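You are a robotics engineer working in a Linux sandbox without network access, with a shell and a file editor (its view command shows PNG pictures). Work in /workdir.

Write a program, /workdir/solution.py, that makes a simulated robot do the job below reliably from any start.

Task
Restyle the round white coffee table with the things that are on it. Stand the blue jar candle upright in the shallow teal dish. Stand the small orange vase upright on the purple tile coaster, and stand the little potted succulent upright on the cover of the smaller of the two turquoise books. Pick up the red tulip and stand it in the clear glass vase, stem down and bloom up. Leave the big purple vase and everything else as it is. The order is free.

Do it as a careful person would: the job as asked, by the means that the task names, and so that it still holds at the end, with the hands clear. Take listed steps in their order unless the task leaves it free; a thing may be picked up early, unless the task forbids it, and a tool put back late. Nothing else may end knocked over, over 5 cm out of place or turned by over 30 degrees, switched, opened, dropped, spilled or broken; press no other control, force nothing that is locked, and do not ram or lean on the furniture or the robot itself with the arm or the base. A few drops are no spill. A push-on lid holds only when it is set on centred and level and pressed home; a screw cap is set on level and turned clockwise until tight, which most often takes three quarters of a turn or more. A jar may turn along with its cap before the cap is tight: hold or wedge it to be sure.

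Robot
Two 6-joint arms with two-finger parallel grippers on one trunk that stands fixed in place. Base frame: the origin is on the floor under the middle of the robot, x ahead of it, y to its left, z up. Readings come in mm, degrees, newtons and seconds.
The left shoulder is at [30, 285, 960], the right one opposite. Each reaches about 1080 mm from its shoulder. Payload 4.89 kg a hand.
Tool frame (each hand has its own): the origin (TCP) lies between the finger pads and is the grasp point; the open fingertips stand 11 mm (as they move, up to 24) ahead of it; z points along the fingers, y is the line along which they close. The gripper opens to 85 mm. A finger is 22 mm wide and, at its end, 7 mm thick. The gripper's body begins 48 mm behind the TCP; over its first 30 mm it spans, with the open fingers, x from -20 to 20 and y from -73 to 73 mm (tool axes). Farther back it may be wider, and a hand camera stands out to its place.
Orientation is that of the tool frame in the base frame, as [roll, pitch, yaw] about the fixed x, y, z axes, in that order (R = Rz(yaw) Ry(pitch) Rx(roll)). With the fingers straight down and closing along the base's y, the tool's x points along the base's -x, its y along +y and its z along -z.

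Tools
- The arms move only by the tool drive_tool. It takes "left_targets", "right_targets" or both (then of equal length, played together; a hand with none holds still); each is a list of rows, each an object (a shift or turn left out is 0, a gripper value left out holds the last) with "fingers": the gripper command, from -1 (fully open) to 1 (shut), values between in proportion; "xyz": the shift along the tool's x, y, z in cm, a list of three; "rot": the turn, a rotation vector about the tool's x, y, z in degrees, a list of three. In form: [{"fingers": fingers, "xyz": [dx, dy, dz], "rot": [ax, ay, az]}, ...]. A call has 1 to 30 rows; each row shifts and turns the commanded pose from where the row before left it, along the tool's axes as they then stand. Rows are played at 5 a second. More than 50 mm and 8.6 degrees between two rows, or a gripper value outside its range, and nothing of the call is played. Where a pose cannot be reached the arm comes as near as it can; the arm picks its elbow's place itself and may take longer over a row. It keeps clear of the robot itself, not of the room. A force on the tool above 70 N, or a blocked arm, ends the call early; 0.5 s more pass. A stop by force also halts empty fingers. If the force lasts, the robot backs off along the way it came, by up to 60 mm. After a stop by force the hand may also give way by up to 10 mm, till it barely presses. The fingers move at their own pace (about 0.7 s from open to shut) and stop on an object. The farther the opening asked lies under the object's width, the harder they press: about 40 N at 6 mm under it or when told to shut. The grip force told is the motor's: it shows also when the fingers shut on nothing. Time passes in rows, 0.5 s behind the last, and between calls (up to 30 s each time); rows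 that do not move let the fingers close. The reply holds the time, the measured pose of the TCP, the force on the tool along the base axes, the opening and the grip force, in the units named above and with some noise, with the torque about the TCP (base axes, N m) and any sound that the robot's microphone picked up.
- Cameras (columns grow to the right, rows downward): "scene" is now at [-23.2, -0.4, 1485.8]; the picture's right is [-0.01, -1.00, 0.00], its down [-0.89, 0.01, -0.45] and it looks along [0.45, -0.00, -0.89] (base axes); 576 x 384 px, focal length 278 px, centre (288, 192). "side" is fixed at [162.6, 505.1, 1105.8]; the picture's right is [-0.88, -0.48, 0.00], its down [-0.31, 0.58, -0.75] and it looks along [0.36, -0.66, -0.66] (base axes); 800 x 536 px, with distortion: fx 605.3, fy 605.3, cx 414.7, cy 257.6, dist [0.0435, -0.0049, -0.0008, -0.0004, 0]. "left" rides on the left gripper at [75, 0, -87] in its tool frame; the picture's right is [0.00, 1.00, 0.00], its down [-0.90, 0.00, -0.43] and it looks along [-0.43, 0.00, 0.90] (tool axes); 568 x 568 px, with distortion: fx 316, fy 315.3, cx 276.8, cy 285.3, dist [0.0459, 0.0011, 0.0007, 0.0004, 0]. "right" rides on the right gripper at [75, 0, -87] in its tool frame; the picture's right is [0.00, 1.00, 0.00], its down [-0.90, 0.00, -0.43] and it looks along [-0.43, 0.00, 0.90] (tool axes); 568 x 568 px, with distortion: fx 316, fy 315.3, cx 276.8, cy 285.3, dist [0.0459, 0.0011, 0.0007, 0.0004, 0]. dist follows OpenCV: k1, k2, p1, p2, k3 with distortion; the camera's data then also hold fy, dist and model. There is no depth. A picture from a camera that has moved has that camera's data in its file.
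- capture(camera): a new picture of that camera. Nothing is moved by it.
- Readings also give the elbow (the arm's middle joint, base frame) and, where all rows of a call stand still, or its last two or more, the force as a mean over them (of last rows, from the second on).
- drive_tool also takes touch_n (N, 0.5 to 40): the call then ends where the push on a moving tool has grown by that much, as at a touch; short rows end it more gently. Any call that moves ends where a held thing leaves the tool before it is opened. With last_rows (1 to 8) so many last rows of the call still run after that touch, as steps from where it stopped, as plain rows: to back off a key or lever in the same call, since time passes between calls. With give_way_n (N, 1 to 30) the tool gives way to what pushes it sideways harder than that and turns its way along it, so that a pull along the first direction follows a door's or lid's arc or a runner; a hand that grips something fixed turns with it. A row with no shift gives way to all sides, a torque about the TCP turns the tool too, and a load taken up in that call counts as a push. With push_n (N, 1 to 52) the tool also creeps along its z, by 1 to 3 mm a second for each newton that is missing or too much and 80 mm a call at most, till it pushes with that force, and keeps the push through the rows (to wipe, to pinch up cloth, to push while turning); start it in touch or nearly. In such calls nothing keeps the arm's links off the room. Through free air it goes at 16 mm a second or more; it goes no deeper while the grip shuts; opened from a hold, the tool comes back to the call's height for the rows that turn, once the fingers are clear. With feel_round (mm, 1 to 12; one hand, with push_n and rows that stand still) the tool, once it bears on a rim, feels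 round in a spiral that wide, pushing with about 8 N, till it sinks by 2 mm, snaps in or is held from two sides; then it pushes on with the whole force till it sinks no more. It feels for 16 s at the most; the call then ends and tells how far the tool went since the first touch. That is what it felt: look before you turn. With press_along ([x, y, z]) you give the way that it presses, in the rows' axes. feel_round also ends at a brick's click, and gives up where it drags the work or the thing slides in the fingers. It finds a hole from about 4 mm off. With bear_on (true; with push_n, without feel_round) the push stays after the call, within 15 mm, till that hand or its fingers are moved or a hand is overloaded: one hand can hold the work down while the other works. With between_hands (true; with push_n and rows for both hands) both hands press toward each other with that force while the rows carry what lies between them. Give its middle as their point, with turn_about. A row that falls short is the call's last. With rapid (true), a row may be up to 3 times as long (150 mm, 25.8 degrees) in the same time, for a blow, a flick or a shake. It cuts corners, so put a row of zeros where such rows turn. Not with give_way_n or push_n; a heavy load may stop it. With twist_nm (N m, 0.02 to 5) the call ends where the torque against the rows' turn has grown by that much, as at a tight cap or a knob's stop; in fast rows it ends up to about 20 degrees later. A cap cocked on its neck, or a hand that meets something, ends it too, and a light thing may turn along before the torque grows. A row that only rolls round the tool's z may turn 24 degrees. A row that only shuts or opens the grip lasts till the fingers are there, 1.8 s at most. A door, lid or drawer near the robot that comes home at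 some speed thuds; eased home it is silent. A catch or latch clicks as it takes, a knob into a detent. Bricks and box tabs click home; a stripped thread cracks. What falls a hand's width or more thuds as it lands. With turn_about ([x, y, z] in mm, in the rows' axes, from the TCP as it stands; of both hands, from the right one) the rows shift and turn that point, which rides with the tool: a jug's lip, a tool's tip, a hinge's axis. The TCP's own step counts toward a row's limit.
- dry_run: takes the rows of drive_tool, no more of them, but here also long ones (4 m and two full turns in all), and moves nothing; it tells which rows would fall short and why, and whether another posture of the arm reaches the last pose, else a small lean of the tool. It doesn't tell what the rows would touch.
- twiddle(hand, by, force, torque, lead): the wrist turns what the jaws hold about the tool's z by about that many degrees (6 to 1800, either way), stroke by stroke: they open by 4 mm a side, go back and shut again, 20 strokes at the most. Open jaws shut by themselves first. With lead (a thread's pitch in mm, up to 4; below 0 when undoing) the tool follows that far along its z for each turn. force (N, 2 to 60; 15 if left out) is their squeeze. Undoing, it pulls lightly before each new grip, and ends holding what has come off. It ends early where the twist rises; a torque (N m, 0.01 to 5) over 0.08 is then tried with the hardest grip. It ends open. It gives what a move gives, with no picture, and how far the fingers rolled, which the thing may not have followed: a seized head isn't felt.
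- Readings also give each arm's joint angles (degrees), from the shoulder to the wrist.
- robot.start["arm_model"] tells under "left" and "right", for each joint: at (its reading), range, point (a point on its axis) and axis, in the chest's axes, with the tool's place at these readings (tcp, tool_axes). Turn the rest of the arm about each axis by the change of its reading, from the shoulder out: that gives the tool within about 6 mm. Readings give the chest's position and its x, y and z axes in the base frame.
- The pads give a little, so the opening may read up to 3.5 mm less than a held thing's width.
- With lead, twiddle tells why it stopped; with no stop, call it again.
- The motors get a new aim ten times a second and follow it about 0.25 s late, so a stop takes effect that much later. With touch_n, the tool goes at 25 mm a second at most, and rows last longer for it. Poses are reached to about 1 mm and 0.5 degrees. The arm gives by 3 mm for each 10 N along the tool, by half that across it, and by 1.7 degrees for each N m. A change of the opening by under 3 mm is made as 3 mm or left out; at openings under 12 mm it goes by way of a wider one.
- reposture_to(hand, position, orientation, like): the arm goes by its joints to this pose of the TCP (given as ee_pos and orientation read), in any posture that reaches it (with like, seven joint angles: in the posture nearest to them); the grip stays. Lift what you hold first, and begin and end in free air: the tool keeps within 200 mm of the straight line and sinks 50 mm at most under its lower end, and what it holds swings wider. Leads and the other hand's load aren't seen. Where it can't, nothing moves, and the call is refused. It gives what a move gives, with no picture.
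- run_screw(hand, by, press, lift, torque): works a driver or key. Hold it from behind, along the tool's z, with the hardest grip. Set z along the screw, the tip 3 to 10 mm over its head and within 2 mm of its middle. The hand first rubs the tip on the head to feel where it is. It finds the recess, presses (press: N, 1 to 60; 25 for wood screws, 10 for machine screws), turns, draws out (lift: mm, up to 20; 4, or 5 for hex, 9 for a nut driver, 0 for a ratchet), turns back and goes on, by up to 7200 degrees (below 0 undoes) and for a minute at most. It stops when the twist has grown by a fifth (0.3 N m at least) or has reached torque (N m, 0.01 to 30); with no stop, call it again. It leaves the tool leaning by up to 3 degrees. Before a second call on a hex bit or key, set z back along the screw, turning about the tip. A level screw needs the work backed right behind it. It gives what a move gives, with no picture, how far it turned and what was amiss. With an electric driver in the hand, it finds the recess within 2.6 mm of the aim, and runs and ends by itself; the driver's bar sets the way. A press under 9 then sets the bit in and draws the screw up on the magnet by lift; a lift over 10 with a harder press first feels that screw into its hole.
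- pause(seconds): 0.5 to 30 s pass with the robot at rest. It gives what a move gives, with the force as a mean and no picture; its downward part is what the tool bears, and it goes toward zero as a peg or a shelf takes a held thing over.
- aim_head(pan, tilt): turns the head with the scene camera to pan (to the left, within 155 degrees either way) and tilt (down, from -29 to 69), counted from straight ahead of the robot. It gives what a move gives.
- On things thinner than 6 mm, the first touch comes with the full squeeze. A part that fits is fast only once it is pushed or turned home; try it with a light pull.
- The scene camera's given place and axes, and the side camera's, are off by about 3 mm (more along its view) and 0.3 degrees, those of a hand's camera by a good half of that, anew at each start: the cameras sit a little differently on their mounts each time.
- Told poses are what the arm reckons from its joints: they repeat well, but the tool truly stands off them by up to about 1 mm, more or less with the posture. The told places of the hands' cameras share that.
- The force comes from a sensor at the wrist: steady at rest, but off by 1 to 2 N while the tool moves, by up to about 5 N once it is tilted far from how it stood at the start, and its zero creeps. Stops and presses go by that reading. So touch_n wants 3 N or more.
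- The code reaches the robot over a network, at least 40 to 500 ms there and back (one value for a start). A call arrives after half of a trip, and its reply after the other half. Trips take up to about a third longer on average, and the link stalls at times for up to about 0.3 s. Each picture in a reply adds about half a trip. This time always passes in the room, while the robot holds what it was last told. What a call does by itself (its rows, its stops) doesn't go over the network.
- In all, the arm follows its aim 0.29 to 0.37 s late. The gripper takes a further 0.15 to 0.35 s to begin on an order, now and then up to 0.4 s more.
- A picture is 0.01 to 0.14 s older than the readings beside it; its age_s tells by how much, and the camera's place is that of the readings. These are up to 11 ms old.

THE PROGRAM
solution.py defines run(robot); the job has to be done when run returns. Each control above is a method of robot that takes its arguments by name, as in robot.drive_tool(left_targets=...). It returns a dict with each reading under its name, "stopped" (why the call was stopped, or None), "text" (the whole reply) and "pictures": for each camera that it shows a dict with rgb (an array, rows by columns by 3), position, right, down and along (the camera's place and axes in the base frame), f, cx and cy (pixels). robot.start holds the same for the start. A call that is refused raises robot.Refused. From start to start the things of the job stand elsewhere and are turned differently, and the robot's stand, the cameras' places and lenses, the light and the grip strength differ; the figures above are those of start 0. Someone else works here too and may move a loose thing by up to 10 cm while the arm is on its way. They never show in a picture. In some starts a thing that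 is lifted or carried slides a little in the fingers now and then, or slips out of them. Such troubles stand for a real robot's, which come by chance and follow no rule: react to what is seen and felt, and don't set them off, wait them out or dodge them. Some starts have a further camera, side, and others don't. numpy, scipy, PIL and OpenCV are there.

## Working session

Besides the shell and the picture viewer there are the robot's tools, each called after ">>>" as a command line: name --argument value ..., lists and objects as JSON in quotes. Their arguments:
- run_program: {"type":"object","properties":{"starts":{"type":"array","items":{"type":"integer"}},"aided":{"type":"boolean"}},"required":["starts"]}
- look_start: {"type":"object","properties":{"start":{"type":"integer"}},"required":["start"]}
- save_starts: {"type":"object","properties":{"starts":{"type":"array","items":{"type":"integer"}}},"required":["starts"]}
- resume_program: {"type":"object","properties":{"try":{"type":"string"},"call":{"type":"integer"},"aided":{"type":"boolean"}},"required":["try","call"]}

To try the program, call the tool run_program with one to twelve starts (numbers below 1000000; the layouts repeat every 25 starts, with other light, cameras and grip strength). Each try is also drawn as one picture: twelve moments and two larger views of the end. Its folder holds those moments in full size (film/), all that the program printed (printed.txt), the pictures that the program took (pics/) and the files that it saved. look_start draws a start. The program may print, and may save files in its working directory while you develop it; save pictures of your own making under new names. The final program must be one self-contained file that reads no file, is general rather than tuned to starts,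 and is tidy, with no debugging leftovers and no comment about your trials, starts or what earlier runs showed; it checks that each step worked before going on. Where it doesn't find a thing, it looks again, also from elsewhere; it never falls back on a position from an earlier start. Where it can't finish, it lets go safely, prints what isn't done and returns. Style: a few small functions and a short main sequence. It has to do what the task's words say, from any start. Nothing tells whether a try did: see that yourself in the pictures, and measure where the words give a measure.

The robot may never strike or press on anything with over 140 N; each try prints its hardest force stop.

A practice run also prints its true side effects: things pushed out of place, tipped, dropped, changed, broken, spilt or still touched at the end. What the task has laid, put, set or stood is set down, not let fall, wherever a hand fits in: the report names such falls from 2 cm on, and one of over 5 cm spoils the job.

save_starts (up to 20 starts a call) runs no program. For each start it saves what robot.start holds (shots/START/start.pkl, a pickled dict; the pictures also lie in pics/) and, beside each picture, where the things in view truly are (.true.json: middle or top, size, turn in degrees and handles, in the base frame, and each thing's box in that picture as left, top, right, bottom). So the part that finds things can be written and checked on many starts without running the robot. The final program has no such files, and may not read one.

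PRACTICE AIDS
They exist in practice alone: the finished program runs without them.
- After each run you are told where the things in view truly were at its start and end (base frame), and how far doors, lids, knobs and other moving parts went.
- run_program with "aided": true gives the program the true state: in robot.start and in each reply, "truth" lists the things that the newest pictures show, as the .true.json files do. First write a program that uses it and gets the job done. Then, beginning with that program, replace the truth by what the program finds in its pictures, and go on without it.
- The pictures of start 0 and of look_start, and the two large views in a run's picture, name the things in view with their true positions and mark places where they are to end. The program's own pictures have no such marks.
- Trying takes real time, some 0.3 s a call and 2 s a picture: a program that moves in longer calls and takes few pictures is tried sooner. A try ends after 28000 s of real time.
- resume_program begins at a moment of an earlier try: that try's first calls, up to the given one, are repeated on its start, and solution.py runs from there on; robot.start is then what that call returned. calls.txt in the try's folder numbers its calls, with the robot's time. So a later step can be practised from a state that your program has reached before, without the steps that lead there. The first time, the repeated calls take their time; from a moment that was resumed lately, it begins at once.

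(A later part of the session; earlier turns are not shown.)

```bash
cd /workdir && wc -l src/*.py && cat build.sh
```

```text
   36 src/10_head.py
  128 src/20_plan.py
  265 src/40_vision.py
   92 src/42_bot.py
  158 src/45_scene.py
  334 src/50_task.py
 1013 total
#!/bin/bash
cd /workdir; cat src/10_head.py src/20_plan.py src/40_vision.py src/42_bot.py src/45_scene.py src/50_task.py > solution.py
for f in "$@"; do cat $f.py >> solution.py; done
python3 -m py_compile solution.py
```

```bash
cd /workdir && cat src/10_head.py src/20_plan.py
```

```text
"""Restyle the coffee table: vase on coaster, candle in dish, succulent on book, tulip in glass.

Lengths are in mm and angles in degrees. A tool pose is [x, y, z, yaw, pitch]: the jaws always
close level, yaw is the heading (the hand camera trails behind it) and pitch swings the fingers
from straight down toward that heading.
"""
import copy

import cv2
import numpy as np
from scipy.spatial.transform import Rotation

TABLE_Z, TABLE_RADIUS = 402.0, 375.0
SIDE = {'left': 1, 'right': -1}
UP = np.array([0.0, 0.0, 1.0])
# A hand camera in its tool's frame: its place, and the picture's right, down and view direction.
CAMERA_PLACE = np.array([75.0, 0.0, -87.0])
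CAMERA_AXES = np.array([[0.0, 1.0, 0.0], [-0.9028, 0.0, -0.43], [-0.43, 0.0, 0.9028]])


class Trouble(Exception):
    """A step did not work out."""


def wrap(angle):
    return (angle + 180) % 360 - 180


def heading(yaw):
    return np.stack([np.cos(np.radians(yaw)), np.sin(np.radians(yaw)), np.zeros_like(yaw)], -1)


def length(v):
    return np.linalg.norm(v, axis=-1)


# ---------------------------------------------------------------- keeping clear of things

# Upright things as stacks of discs: (from height, to height, radius).
STACKS = {
    'orange vase': [(0, 66, 43), (66, 96, 32)],
    'candle': [(0, 85, 38)],
    'succulent': [(0, 80, 43), (80, 105, 28)],
    'dish': [(0, 31, 72)],
    'coaster': [(0, 12, 54)],
    'glass': [(0, 150, 47), (150, 220, 55)],
    'purple vase': [(0, 100, 62), (100, 232, 85), (232, 300, 30)],
}
# Balls that cover the gripper and its camera, in the tool frame: (x, y, z, radius).
FINGER_BALLS = [(0, s * y, z, r) for s in (-1, 1) for y, z, r in ((46, 2, 12), (53, -20, 15))]
HAND_BALLS = [(0, -54, -52, 24), (0, 54, -52, 24), (0, -35, -82, 30), (0, 35, -82, 30),
              (0, 0, -115, 46), (0, 0, -160, 46), (0, 0, -205, 46), (0, 0, -262, 52),
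              (78, 0, -95, 32), (50, 0, -120, 28)]


def tool_axes(pose):
    """The tool's x, y and z axes as the rows of a matrix."""
    ahead, pitch = heading(pose[..., 3]), np.radians(pose[..., 4:5])
    x = -np.cos(pitch) * ahead - np.sin(pitch) * UP
    z = np.sin(pitch) * ahead - np.cos(pitch) * UP
    return np.stack([x, np.cross(z, x), z], -2)


def shifted(pose, back=0.0, up=0.0):
    """The pose drawn back along the fingers and raised."""
    pose = np.array(pose, float)
    pose[..., :3] += up * UP - back * tool_axes(pose)[..., 2, :]
    return pose


def arm_balls(hand, pose):
    """Centres of balls along wrist and forearm, and the margin to the joints' limits."""
    x, y, z = np.moveaxis(tool_axes(pose), -2, 0)
    base, offset = np.array([60.0, 420.0 * SIDE[hand], 960.0]), -134.0 * SIDE[hand]
    wrist = pose[..., :3] - 242 * z - base
    radius = np.maximum(length(wrist[..., :2]), 140)
    pan = np.degrees(np.arctan2(wrist[..., 1], wrist[..., 0]) - np.arcsin(offset / radius))
    out, across = heading(pan), heading(pan + 90)
    link = np.cross(z, across)
    bend = length(link)
    link /= bend[..., None] + 1e-9
    knuckle = wrist - 100 * link
    cuff = knuckle - offset * across
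    span = length(cuff)
    rise = (np.arctan2(cuff[..., 2], (cuff * out).sum(-1))
            + np.arccos(np.clip((425 ** 2 + span ** 2 - 392 ** 2) / (850 * span), -1, 1)))
    elbow = 425 * (np.cos(rise)[..., None] * out + np.sin(rise)[..., None] * UP)
    roll = np.degrees(np.arctan2((y * link).sum(-1), -(x * link).sum(-1)))
    margin = np.min([810 - span, radius - 190, 3 * (172 - abs(roll)), 200 * (bend - 0.3)], 0)
    points = [wrist, knuckle, knuckle - 20 * link, (knuckle + cuff) / 2]
    points += [cuff + t * (elbow - cuff) for t in (0, 0.2, 0.4, 0.6)]
    return np.stack(points, -2) + base, margin


def block(centre, z0, z1, radius=0.0, half=(0.0, 0.0), yaw=0.0):
    """An upright box with rounded corners; a disc when it has only a radius."""
    return [centre[0], centre[1], yaw, half[0], half[1], radius, z0, z1]


def distance(points, blocks):
    """How far each point is from the nearest block; below zero inside one."""
    px, py, pz = np.moveaxis(points.astype(np.float32), -1, 0)
    nearest = np.full(px.shape, 1e4, np.float32)
    for cx, cy, yaw, hx, hy, radius, z0, z1 in np.array(blocks, np.float32):
        c, s, dx, dy = np.cos(np.radians(yaw)), np.sin(np.radians(yaw)), px - cx, py - cy
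        u, v = abs(c * dx + s * dy) - hx, abs(c * dy - s * dx) - hy
        flat = np.sqrt(np.maximum(u, 0) ** 2 + np.maximum(v, 0) ** 2) - radius
        flat += np.minimum(np.maximum(u, v), 0)
        tall = np.maximum(z0 - pz, pz - z1)
        outside = np.sqrt(np.maximum(flat, 0) ** 2 + np.maximum(tall, 0) ** 2)
        nearest = np.minimum(nearest, outside + np.minimum(np.maximum(flat, tall), 0))
    return nearest


def clearance(hand, pose, blocks, extra=FINGER_BALLS):
    """The least gap between the blocks and the arm, with `extra` balls riding on the tool."""
    balls = np.array(HAND_BALLS + list(extra), float)
    arm, margin = arm_balls(hand, pose)
    points = np.concatenate([pose[..., None, :3] + balls[:, :3] @ tool_axes(pose), arm], -2)
    radii = np.concatenate([balls[:, 3], np.full(arm.shape[-2], 56)])
    return np.minimum((distance(points, blocks) - radii).min(-1), margin)


def unwound(hand, pose):
    """The same pose with its yaw on the turn that the wrist's last joint can reach."""
    pose = np.array(pose, float)
    facing = np.degrees(np.arctan2(pose[..., 1] - 420 * SIDE[hand], pose[..., 0] - 60))
    facing = facing + 12 * SIDE[hand]
    pose[..., 3] = facing + wrap(pose[..., 3] - facing)
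    return pose


def find_path(hand, start, end, blocks, extra=FINGER_BALLS, keep_level=False):
    """A short smooth path with room to spare, by the cross-entropy method.

    With keep_level the pitch goes straight from start to end and the path stays low.
    """
    t = np.linspace(0, 1, 41)[:, None]
    line, waves = start + (end - start) * t, np.sin(np.pi * t * np.arange(1, 6))
    at_ends = clearance(hand, line[[0, -1]], blocks, extra)
    wanted = np.minimum(35, np.minimum(at_ends[0] + 250 * t, at_ends[1] + 250 * (1 - t)))[:, 0]
    if (clearance(hand, line, blocks, extra) >= wanted - 2).all():
        return line
    rng = np.random.default_rng(0)
    for width in (1.0, 1.6, 0.5, 2.2):
        spread = width * np.array([90, 90, 90, 35, 0 if keep_level else 15]) / np.arange(1, 6)[:, None]
        elite = np.zeros((2, 5, 5))
        elite[1, 0, 2] = 200
        for _ in range(30):
            fresh = elite.mean(0) + spread * rng.normal(size=(110, 5, 5))
            weights = np.concatenate([elite, fresh])
            paths = line + waves @ weights
            gaps = clearance(hand, paths, blocks, extra)
            cost = (length(np.diff(paths, axis=1) * [1, 1, 1, 1.5, 2]).sum(1)
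                    + 0.3 * (np.maximum(wanted - gaps, 0) ** 2).sum(1)
                    + 1.5 * keep_level * paths[..., 2].mean(1))
            order = np.argsort(cost)[:14]
            elite = weights[order]
            spread = 0.6 * spread + 0.4 * elite.std(0)
        if (gaps[order[0]] >= np.minimum(wanted - 4, 10)).all():
            return paths[order[0]]
    raise Trouble('no free way for the %s hand' % hand)
```

```bash
cd /workdir && cat src/40_vision.py src/42_bot.py
```

```text
# ---------------------------------------------------------------- seeing

def lathe(profile, middle):
    """Points on a turned shape, from (height, radius) pairs."""
    around = heading(np.arange(0, 360, 12.0))
    return np.vstack([radius * around + (height - middle) * UP for height, radius in profile])


def cuboid(x, y, z):
    return np.array(np.meshgrid(x, y, z), float).reshape(3, -1).T


def strand(corners, count):
    """Points along a line through (x, z) corners."""
    x, z = np.array(corners, float).T
    along = np.linspace(z[0], z[-1], count)
    return np.stack([np.interp(along, z, x), np.zeros(count), along], -1)


# Colours as ranges of hue, saturation and value.
COLOURS = {
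    'orange': ((8, 33), (0.25, 2), (0.18, 2)), 'red': ((-14, 13), (0.38, 2), (0.2, 2)),
    'violet': ((222, 268), (0.13, 2), (0.1, 2)), 'purple': ((268, 312), (0.3, 2), (0.1, 2)),
    'teal': ((174, 192), (0.33, 2), (0.25, 2)), 'cover': ((189, 208), (0.42, 2), (0.25, 2)),
    'blue': ((184, 212), (0.14, 0.56), (0.3, 2)), 'green': ((68, 118), (0.27, 2), (0.15, 2)),
    'sage': ((112, 182), (0.1, 0.6), (-1, 0.62)), 'white': ((-200, 200), (-1, 0.19), (0.36, 2)),
    'brown': ((0, 30), (0.6, 2), (-1, 0.4)),
}
EGG = [(1, 17), (10, 29), (20, 36.2), (30, 40.2), (41, 42.1), (52, 41.7), (64, 38.6), (76, 33.1),
       (86, 26.3), (96.5, 15)]
POT = [(0, 32), (6, 35), (40, 40.7), (65.3, 41.3)]
BLOOM = [(121, 4), (128, 13), (146, 18), (162, 16.5), (174, 11)]
# The tulip's axis runs along the top of its stem; the rest of the stem curves away from it.
STEM = [(43, -177), (28, -128), (16, -80), (7, -30), (1, 19), (0, 70), (0, 120)]
LEAVES = [(-4, -2), (-18, 47), (-26, 96)], [(12, 26), (25, 53), (33, 79)]
# Each thing is a list of parts around its middle: (kind, colour, weight, points). An 'area' is a
# convex patch of that colour, 'dots' lie on the colour, and the outline of an 'edge' or a 'line'
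# only has to show as a step or as a thin stroke.
MODELS = {
    'table': [('area', 'white', 1, lathe([(0, TABLE_RADIUS)], 0))],
    'purple vase': [('area', 'purple', 1, lathe([(0, 41), (150, 79), (185, 85), (212, 76),
                                                 (238, 35)], 138))],
    'big book': [('area', 'cover', 1, cuboid([-147.5, 147.5], [-112.5, 112.5], [17]))],
    'book': [('dots', 'cover', 0.3, cuboid([-115, -40, 40, 115], [-80, 80], [9])),
             ('edge', None, 2, cuboid([-125, 125], [-90, 90], [9])),
             ('edge', None, 1, cuboid([-125, 125], [-90, 90], [-9, 9]))],
    'dish': [('area', 'teal', 1, lathe([(18, 68), (30, 71)], 15.5))],
    'coaster': [('area', 'violet', 2, lathe([(0, 53.5), (12, 53.5)], 6)),
                ('area', 'red', 0.5, lathe([(12, 16)], 6))],
    'glass': [('line', None, 2, lathe([(219, 53.5)], 110)),
              ('line', None, 1, lathe([(0, 42), (140, 44)], 110))],
    'orange vase': [('area', 'orange', 1, lathe(EGG, 48)), ('edge', None, 1, lathe(EGG, 48)),
                    ('dots', 'brown', 0.3, cuboid([-4, 4], [-4, 4], [48]))],
    'candle': [('area', 'blue', 2, lathe([(1, 35.3), (85, 38)], 42.5)),
               ('edge', None, 1, lathe([(85, 34)], 42.5))],
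    'succulent': [('area', 'sage', 1, lathe([(66, 30), (73, 34), (88, 21), (102, 7)], 52.5)),
                  ('edge', None, 2, lathe(POT, 52.5))],
    'bloom': [('area', 'red', 1, lathe(BLOOM, 150))],
    'tulip': [('area', 'red', 1, lathe(BLOOM, 0) @ [[1, 0, 0], [0, 1, 0], [-0.14, 0, 1]] + [16, 0, 0]),
              ('dots', 'green', 2, strand(STEM, 40)),
              ('dots', 'green', 0.4, np.vstack([strand(leaf, 8) for leaf in LEAVES]))],
}


def band(values, low, high, soft):
    return np.clip(np.minimum(values - low, high - values) / soft + 0.5, 0, 1)


class View:
    """One picture, freed of distortion, with the camera's place and what the robot hides."""

    def __init__(self, picture, eye, axes, white=1.0):
        self.eye, self.axes, self.layers = eye, axes, {}
        self.focal = np.array([picture['f'], picture.get('fy', picture['f'])])
        self.centre = np.array([picture['cx'], picture['cy']]) - 0.5
        matrix = np.vstack([np.column_stack([np.diag(self.focal), self.centre]), UP])
        lens = np.array(picture.get('dist', np.zeros(5)), float)
        self.rgb = (cv2.undistort(picture['rgb'], matrix, lens) / (255 * white)).astype(np.float32)
        filled = cv2.undistort(np.ones(self.rgb.shape[:2], np.float32), matrix, lens)
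        self.open = cv2.erode(filled, np.ones((9, 9)), borderValue=0)

    def project(self, points):
        local = (points - self.eye) @ self.axes.T
        return local[..., :2] / np.maximum(local[..., 2:], 5) * self.focal + self.centre

    def scale(self, point):
        """Pixels to the millimetre at that point."""
        return self.focal[0] / length(point - self.eye)

    def hide(self, points):
        """Leave the convex shape with these corners out of account."""
        points = points[(points - self.eye) @ self.axes[2] > 10]
        if len(points):
            cv2.fillConvexPoly(self.open, cv2.convexHull(self.project(points).astype(np.int32)), 0)

    def behind(self, shapes):
        """A copy of the view with these convex shapes hidden."""
        view = copy.copy(self)
        view.open = self.open.copy()
        for points in shapes:
            view.hide(points)
        return view

    def layer(self, colour, blur):
        """How much each pixel is of that colour (the picture itself for None), blurred."""
        if (colour, blur) not in self.layers:
            if blur:
                image = cv2.GaussianBlur(self.layer(colour, 0), (0, 0), blur)
            elif colour is None:
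                image = self.rgb
            else:
                hsv = cv2.cvtColor(cv2.GaussianBlur(self.rgb, (0, 0), 0.6), cv2.COLOR_RGB2HSV)
                (low, high), saturation, value = COLOURS[colour]
                image = (band(abs(wrap(hsv[..., 0] - (low + high) / 2)), -9, (high - low) / 2, 4)
                         * band(hsv[..., 1], *saturation, 0.1) * band(hsv[..., 2], *value, 0.12))
            self.layers[colour, blur] = image
        return self.layers[colour, blur]


def sample(image, pixels):
    return cv2.remap(image, pixels.astype(np.float32), None, cv2.INTER_LINEAR)


def colour_cast(picture):
    """The tint that a camera gives to white things, such as the table."""
    pixels = picture['rgb'].reshape(-1, 3).astype(float)
    top = pixels.max(1)
    pixels = np.vstack([pixels[(90 < top) & (top < 250) & (pixels.min(1) > 0.72 * top)], np.ones(3)])
    return np.median(pixels / pixels.mean(1, keepdims=True), 0)


def off_centre(picture):
    """How far a hand camera truly sits to the side, from the mirror line of the open fingers."""
    view = View(picture, CAMERA_PLACE, CAMERA_AXES)
    sides = np.broadcast_arrays(11.0, np.arange(-620, 621) / 10, np.arange(-28.0, 10)[:, None])
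    grey = sample(np.sqrt(view.layer(None, 0.8).mean(-1)), view.project(np.stack(sides, -1)))
    slope = np.tanh(150 * np.gradient(grey, axis=1))
    middles, finger = np.arange(560, 681), np.arange(380, 550)
    likeness = [-(slope[:, middle + finger] * slope[:, middle - finger]).mean() for middle in middles]
    return (620 - middles[np.argmax(likeness)]) / 10


def outline(pixels, count=48):
    """Evenly spaced points, with outward normals, on the convex hull of each set of pixels."""
    ways = heading(np.arange(0, 360, 7.5))[:, :2].astype(np.float32)
    rows = np.arange(len(pixels))[:, None]
    corners = pixels[rows, (ways @ pixels.astype(np.float32).transpose(0, 2, 1)).argmax(-1)]
    sides = np.roll(corners, -1, 1) - corners
    sizes = length(sides) + 1e-6
    ends = np.cumsum(sizes, 1)
    marks = ends[:, -1:] * (np.arange(count) + 0.5) / count
    k = (ends[:, None, :] < marks[:, :, None]).sum(-1)
    along = sides[rows, k] / sizes[rows, k, None]
    points = corners[rows, k] + along * (marks - ends[rows, k] + sizes[rows, k])[..., None]
    return points, along[..., ::-1] * [1, -1]


def ridge(image, points, across):
    """How much each point stands out from both of its neighbours, from 0 to 1."""
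    on = sample(image, points)
    height = ((on - sample(image, points + across)) * (on - sample(image, points - across))).sum(-1)
    height = np.sqrt(np.maximum(height, 0))
    return height / (height + 0.05)


def part_evidence(view, kind, colour, pixels, blur):
    """How well the picture bears out a part at each of its test points, and those points."""
    if kind == 'dots':
        share = sample(view.layer(colour, blur), pixels)
        return share / (share + 0.5), pixels
    points, normals = outline(pixels)
    if kind == 'line':
        image = view.layer(None, 0.8)
        return ridge(image, points, 3 * normals) - ridge(image, points, 3 * normals[..., ::-1] * [1, -1]), points
    inner, outer = points - 1.2 * blur * normals, points + 1.2 * blur * normals
    step = length(sample(view.layer(None, blur), inner) - sample(view.layer(None, blur), outer))
    edge = step / (step + 0.1)
    if kind == 'edge':
        return edge, points
    layer, core = view.layer(colour, blur), 0.65 * points + 0.35 * points.mean(1, keepdims=True)
    inside = sample(layer, inner)
    return 0.6 * (inside - sample(layer, outer)) + 0.25 * sample(layer, core) + 0.4 * edge * inside, points


def turn_of(pose):
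    return Rotation.from_euler('xyz', pose[..., 3:], degrees=True).as_matrix()


def placed(points, pose):
    """A thing's own points in the base frame; its pose is [x, y, z, roll, pitch, yaw]."""
    return pose[..., None, :3] + points @ np.swapaxes(turn_of(pose), -1, -2)


def match(views, name, poses, grain):
    """How well the thing fits the pictures at each pose, from 0 to about 1.

    A view counts the more the larger it shows the thing, up to a limit.
    """
    scales = [view.scale(poses[:, :3].mean(0)) for view in views]
    trusts = np.minimum(scales, 100 / max(length(part[3]).max() for part in MODELS[name]))
    score = 0
    for kind, colour, weight, points in MODELS[name]:
        points, total, seen = placed(points, poses), 0, 0.1 * trusts.max()
        for view, scale, trust in zip(views, scales, trusts):
            blur = max(grain, 2.5 * (kind == 'dots')) * scale
            blur = float(0.8 * 2 ** np.round(np.log2(max(blur / 0.8, 1))))
            evidence, pixels = part_evidence(view, kind, colour, view.project(points), blur)
            visible = trust * sample(view.open, pixels)
            total, seen = total + (evidence * visible).mean(1), seen + visible.mean(1)
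        score = score + weight * total / seen
    return score / sum(part[2] for part in MODELS[name])


def tint(views, name, poses):
    """A quick measure of how much of the thing's colours the pictures show at each pose."""
    total = np.zeros(len(poses))
    for kind, colour, weight, points in MODELS[name]:
        few = points[np.linspace(0, len(points) - 1, 12).astype(int)]
        few = placed((few + points.mean(0)) / 2 if kind == 'area' else few, poses)
        for view in views if colour else []:
            total += weight * sample(view.layer(colour, 3.2), view.project(few)).mean(1)
    return total


def in_batches(score, poses):
    return np.concatenate([score(part) for part in np.array_split(poses, len(poses) // 2000 + 1)])


def refine(views, name, pose, steps):
    """The best pose near this one, by the cross-entropy method, and how well it fits.

    The pose may change along each row of `steps`, by about as much as that row is long.
    """
    rng, steps = np.random.default_rng(0), steps[steps.any(1)]
    best, covariance = np.zeros(len(steps)), np.eye(len(steps))
    for grain in (4, 3, 3, 3, 1.5, 1.5, 1.5, 0.7, 0.7, 0.7):
        trials = np.vstack([best, rng.multivariate_normal(best, covariance, 30 * len(steps))])
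        elite = trials[np.argsort(-match(views, name, pose + trials @ steps, grain))[:len(trials) // 7]]
        best = (elite[0] + elite.mean(0)) / 2
        covariance = 0.35 * covariance + 0.9 * np.cov(elite.T)
    pose = pose + best @ steps
    return pose, match(views, name, pose[None], 0.7)[0]


def search(views, name, guesses, steps):
    """Refine the few best of many guessed poses."""
    if name != 'glass':
        colours = in_batches(lambda part: tint(views, name, part), guesses)
        guesses = guesses[np.argsort(-colours)[:9000 if 'book' in name else 1500]]
    scores, results = in_batches(lambda part: match(views, name, part, 4), guesses), []
    for _ in range(3):
        top = guesses[scores.argmax()]
        results.append(refine(views, name, top, steps))
        scores[length(guesses[:, :3] - top[:3]) + length(wrap(guesses[:, 3:] - top[3:])) < 25] = -1
    return max(results, key=lambda result: result[1])


def grid(centre, radius, step, z, turns=((0, 0, 0),)):
    """Poses on a level disc, with each of the given turns."""
    steps = np.arange(-(radius // step), radius // step + 1) * step
    spots = cuboid(steps, steps, [0])
    spots = spots[length(spots) <= radius] + [centre[0], centre[1], z]
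    return np.vstack([np.hstack([spots, np.tile(turn, (len(spots), 1))]) for turn in turns])


# ---------------------------------------------------------------- the robot

class Arms:
    """The robot's hands and cameras, its last readings, and what each hand was last told."""

    def __init__(self, robot):
        self.robot, self.reply, self.white = robot, robot.start, {}
        self.aim = {hand: self.frame(hand) for hand in SIDE}
        self.side_shift = {hand: off_centre(robot.start['pictures'][hand]) for hand in SIDE}

    def frame(self, hand):
        turn = Rotation.from_euler('xyz', self.reply[hand + '_orientation'], degrees=True)
        return np.array(self.reply[hand + '_ee_pos'], float), turn

    def pose(self, hand, frame=None):
        position, turn = frame or self.frame(hand)
        x, y, z = turn.as_matrix().T
        yaw, pitch = np.degrees([np.arctan2(-y[0], y[1]), np.arctan2(-x[2], -z[2])])
        return unwound(hand, [*position, yaw, pitch])

    def width(self, hand):
        return self.reply[hand + '_gripper_width']

    def follow(self, hand, path, step=40.0, **options):
        """Drive along the poses in rows of about `step` mm; tells why it stopped, if it did."""
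        path = np.vstack([self.pose(hand, self.aim[hand]), path])
        path[:, 3] = np.unwrap(path[:, 3], period=360)
        moves = np.diff(path, axis=0)
        effort = np.maximum(length(moves[:, :3]) / step, length(moves[:, 3:]) / min(7, step / 4))
        marks = np.concatenate([[0], np.cumsum(effort + 1e-6)])
        stops = np.linspace(0, marks[-1], int(marks[-1]) + 2)[1:]
        poses = np.stack([np.interp(stops, marks, column) for column in path.T], -1)
        for first in range(0, len(poses), 30):
            rows = [self.row(hand, pose) for pose in poses[first:first + 30]]
            try:
                self.reply = self.robot.drive_tool(**{hand + '_targets': rows}, **options)
            except self.robot.Refused as refusal:
                self.aim[hand] = self.frame(hand)
                return str(refusal)
            if not self.reply['stopped'] and length(self.frame(hand)[0] - self.aim[hand][0]) > 8:
                return 'the %s arm fell short' % hand
            self.aim[hand] = self.frame(hand)
            if self.reply['stopped']:
                return self.reply['stopped']
        return None

    def row(self, hand, pose):
        position, turn = self.aim[hand]
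        new_turn = Rotation.from_matrix(tool_axes(pose).T)
        self.aim[hand] = pose[:3], new_turn
        return {'xyz': (turn.inv().apply(pose[:3] - position) / 10).tolist(),
                'rot': (turn.inv() * new_turn).as_rotvec(degrees=True).tolist()}

    def set_jaws(self, hand, opening):
        self.reply = self.robot.drive_tool(**{hand + '_targets': [{'fingers': 1 - opening / 42.5}]})

    def pause(self, seconds):
        self.reply = self.robot.pause(seconds=seconds)

    def look(self, *cameras):
        """New views from these cameras, with the robot's own parts left out of account."""
        views = []
        for camera in cameras:
            picture = self.robot.capture(camera=camera)['pictures'][camera]
            if camera in SIDE:
                position, turn = self.frame(camera)
                eye = position + turn.apply(CAMERA_PLACE + [0, self.side_shift[camera], 0])
                axes = turn.apply(CAMERA_AXES)
            else:
                eye = np.array(picture['position'], float)
                axes = np.array([picture[axis] for axis in ('right', 'down', 'along')], float)
            view = View(picture, eye, axes, self.white.setdefault(camera, colour_cast(picture)))
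            views.append(view.behind(part for hand in SIDE for part in self.parts(hand, hand != camera)))
        return views

    def parts(self, hand, whole):
        """Convex shapes that cover the fingers and the palm, or the whole forearm too."""
        position, turn = self.frame(hand)
        half, reach = self.width(hand) / 2, 0.15 * (85 - self.width(hand))
        shapes = [cuboid([-30, 22], [-45, 45], [-75, -48])]
        for side in (-1, 1):
            shapes.append(cuboid([-12, 12], side * (half + np.array([-1, 13])), [reach - 28, reach + 12]))
            shapes.append(np.vstack([cuboid([-20, 20], side * (half + np.array([2, 22])), [reach - 24]),
                                     cuboid([-20, 20], [12 * side, 72 * side], [-62])]))
        shapes = [position + turn.apply(shape) for shape in shapes]
        if whole:
            ball = lathe([(-0.95, 0.3), (-0.5, 0.87), (0, 1), (0.5, 0.87), (0.95, 0.3)], 0)
            shapes += [position + turn.apply(spot) + radius * ball for *spot, radius in HAND_BALLS[2:]]
            shapes += [spot + 56 * ball for spot in arm_balls(hand, self.pose(hand))[0]]
        return shapes
```

```bash
cd /workdir && cat src/45_scene.py
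```

```text
# ---------------------------------------------------------------- the things on the table

# For each thing, those that carry others first: half its height, and the fit that shows it is there.
THINGS = {
    'table': (0, 0.25), 'purple vase': (138, 0.25), 'big book': (17, 0.25), 'book': (9, 0.42),
    'dish': (15.5, 0.25), 'coaster': (6, 0.22), 'glass': (110, 0.17), 'orange vase': (48, 0.32),
    'candle': (42.5, 0.3), 'succulent': (52.5, 0.3), 'tulip': (178, 0.3),
}
BOOKS = {'big book': (147.5, 112.5), 'book': (125, 90)}
# How far over its middle a thing carries another, and how far inside its edge that one has to stand.
SEATS = {'table': (0, 80), 'big book': (17, 42), 'book': (9, 42), 'coaster': (6, 32), 'dish': (-9.5, 56),
         'glass': (-98, 0)}
# A thing on its side: its tilts, and the height of its middle.
LYING = {'orange vase': ([-64, -88], 44), 'candle': ([-88], 37), 'succulent': ([-79, -95], 44), 'tulip': ([-87, 87], 19)}
# The sofa and the chair, from the table's middle: (x, y, half length, half width, height).
FURNITURE = [(400, 900, 1000, 495, 430), (-545, 900, 85, 505, 620), (400, 1100, 900, 440, 720),
             (-300, -1100, 400, 400, 680)]
POTS = ('orange vase', 'candle', 'succulent')
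GOALS = {'orange vase': 'coaster', 'candle': 'dish', 'succulent': 'book', 'tulip': 'glass'}


def axis_of(pose):
    return turn_of(pose)[:, 2]


def foot_of(name):
    """The point on which a thing stands, in its own frame."""
    return np.array([STEM[0][0] * (name == 'tulip'), 0, -THINGS[name][0]])


def upright(pose):
    return axis_of(pose)[2] > 0.9


class Scene:
    """Where the things are, as far as the pictures have shown."""

    def __init__(self):
        self.at, self.missing, self.lifted = {}, [], set()

    def shape(self, name):
        """Blocks that cover the thing."""
        pose, middle = self.at[name], THINGS.get(name, [0])[0]
        if name == 'table':
            return [block(pose, 0, TABLE_Z, TABLE_RADIUS)] + [block(pose[:2] + (x, y), 0, top, half=half)
                                                              for x, y, *half, top in FURNITURE]
        if name == 'bloom':
            return [block(self.at['glass'], pose[2] - 140, pose[2] + 35, 20 + length(pose[:2] - self.at['glass'][:2]))]
        if name in BOOKS:
            return [block(pose, TABLE_Z, pose[2] + middle, 0, BOOKS[name], pose[5])]
        if not upright(pose) or name == 'tulip':
            foot, top = placed(np.array([foot_of(name), middle * UP]), pose)
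            yaw = np.degrees(np.arctan2(top[1] - foot[1], top[0] - foot[0]))
            return [block((foot + top) / 2, TABLE_Z, pose[2] + LYING[name][1], 42, (middle - 35, 0), yaw)]
        blocks = [block(pose, pose[2] - middle + low, pose[2] - middle + high, radius)
                  for low, high, radius in STACKS[name]]
        if name == 'purple vase':
            blocks.append(block(pose[:2] + [3, 22], 700, 950, 40, (40, 140)))
        return blocks

    def obstacles(self, hand, without=None):
        """Blocks for all the things, the robot's trunk and the other hand at its rest."""
        blocks = [block((40, 0), 760, 800, half=(125, 600)), block((0, 0), 0, 800, 100),
                  block((410, -455 * SIDE[hand]), 820, 1400, 160)]
        return blocks + [part for name in self.at if name != without for part in self.shape(name)]

    def inside(self, name, spots):
        """How far each spot lies inside the thing's edge, seen from above."""
        return -distance(spots[..., :3], [self.shape(name)[0][:6] + [-1e4, 1e4]])

    def floor(self, name, spots):
        """The height of what would carry the thing at each spot."""
        height = np.full(spots.shape[:-1], TABLE_Z)
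        for base in ('big book', 'book', 'coaster', 'dish') if name in POTS else ('big book',) * (name == 'book'):
            if base in self.at:
                height = np.where(self.inside(base, spots) > 0, self.seat(base)[2], height)
        return height

    def fit(self, name, views, centre, radius, lying):
        """The thing's best pose around that centre, standing or lying, and how well it fits."""
        height, turns, step = THINGS[name][0], [(0, 0, 0)], {'table': 20, 'glass': 5}.get(name, 8)
        if name in BOOKS:
            turns, step = [(0, 0, yaw) for yaw in range(0, 180, 6)], 9
        elif lying:
            (tilts, height), step = LYING[name], 11
            turns = [(tilt, 0, yaw) for tilt in tilts for yaw in range(0, 360, 20 if name in POTS else 8)]
        guesses = grid(centre, radius, step, height, turns)
        guesses[:, 2] += self.floor(name, guesses)
        perch = 4 * (lying and name in POTS)
        return search(views, name, guesses, np.diag([step / 2, step / 2, perch, 0, 0, 4 * (len(turns) > 1)]))

    def find(self, name, views, anywhere=False):
        """Look for the thing at and near its last place, or anywhere; tells whether it is seen.

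        It counts as moved or tipped only if that fits the pictures clearly better.
        """
        last, results = self.at.get(name), []
        regions = [(self.at['table'], TABLE_RADIUS - 25)] if anywhere and 'table' in self.at else []
        stances = [name == 'tulip'] + [True] * (name in POTS)
        if name == 'table':
            regions = [((700, 0), 450)]
        elif name == 'book' and 'big book' in self.at:
            regions = [(self.at['big book'], 110)]
        if last is not None:
            views = [view.behind(self.in_front(name, view)) for view in views]
            regions.insert(0, (last, 125))
            stances = stances if anywhere else [not upright(last)]
        if last is not None and name not in self.lifted:
            pose, score = refine(views, name, last, np.diag([2, 2, 0, 0, 0, name in BOOKS or not upright(last)]))
            results.append((score + 0.05, pose))
        for centre, radius in regions:
            for lying in stances:
                pose, score = self.fit(name, views, centre, radius, lying)
                results.append((score - 0.04 * (lying and name in POTS), pose))
            score, pose = max(results, key=lambda result: result[0])
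            if score > THINGS[name][1]:
                self.at[name] = pose
                self.lifted.discard(name)
                return True
        return False

    def in_front(self, name, view):
        """Convex shapes that cover the things between the camera and that thing."""
        shapes, reach = [], length(self.at[name][:3] - view.eye) + 20
        for other in {*GOALS, 'purple vase'} & set(self.at) - {name}:
            if length(self.at[other][:3] - view.eye) < reach:
                for kind, _, _, points in MODELS[other]:
                    points = placed(points, self.at[other])
                    shapes += list(points[:, None] + cuboid(*[[-7, 7]] * 3)) if kind == 'dots' else [points]
        return shapes

    def find_bloom(self, views):
        """Tell whether the tulip's bloom stands over the glass, as high as its stem is long."""
        self.at.pop('bloom', None)
        if 'glass' in self.at:
            guesses = np.vstack([grid(self.at['glass'], 130, 10, TABLE_Z + z) for z in (310, 325, 340)])
            pose, score = search(views, 'bloom', guesses, np.diag([5, 5, 5, 8, 8, 0]))
            if score > 0.3 and 295 < pose[2] - TABLE_Z < 360:
                self.at['bloom'] = pose
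                self.at.pop('tulip', None)
        return 'bloom' in self.at

    def seat(self, name):
        """The middle of the face on which the thing carries another."""
        return self.at[name][:3] + SEATS[name][0] * UP

    def stands_on(self, name, base):
        """Whether the thing stands upright on that base, well inside its edge."""
        foot = placed(foot_of(name)[None], self.at[name])[0]
        return (upright(self.at[name]) and self.inside(base, foot) > SEATS[base][1]
                and abs(foot[2] - self.seat(base)[2]) < THINGS[name][0] / 5)

    def done(self, name):
        if name in self.missing or GOALS[name] in self.missing:
            return False
        return 'bloom' in self.at if name == 'tulip' else self.stands_on(name, GOALS[name])
```

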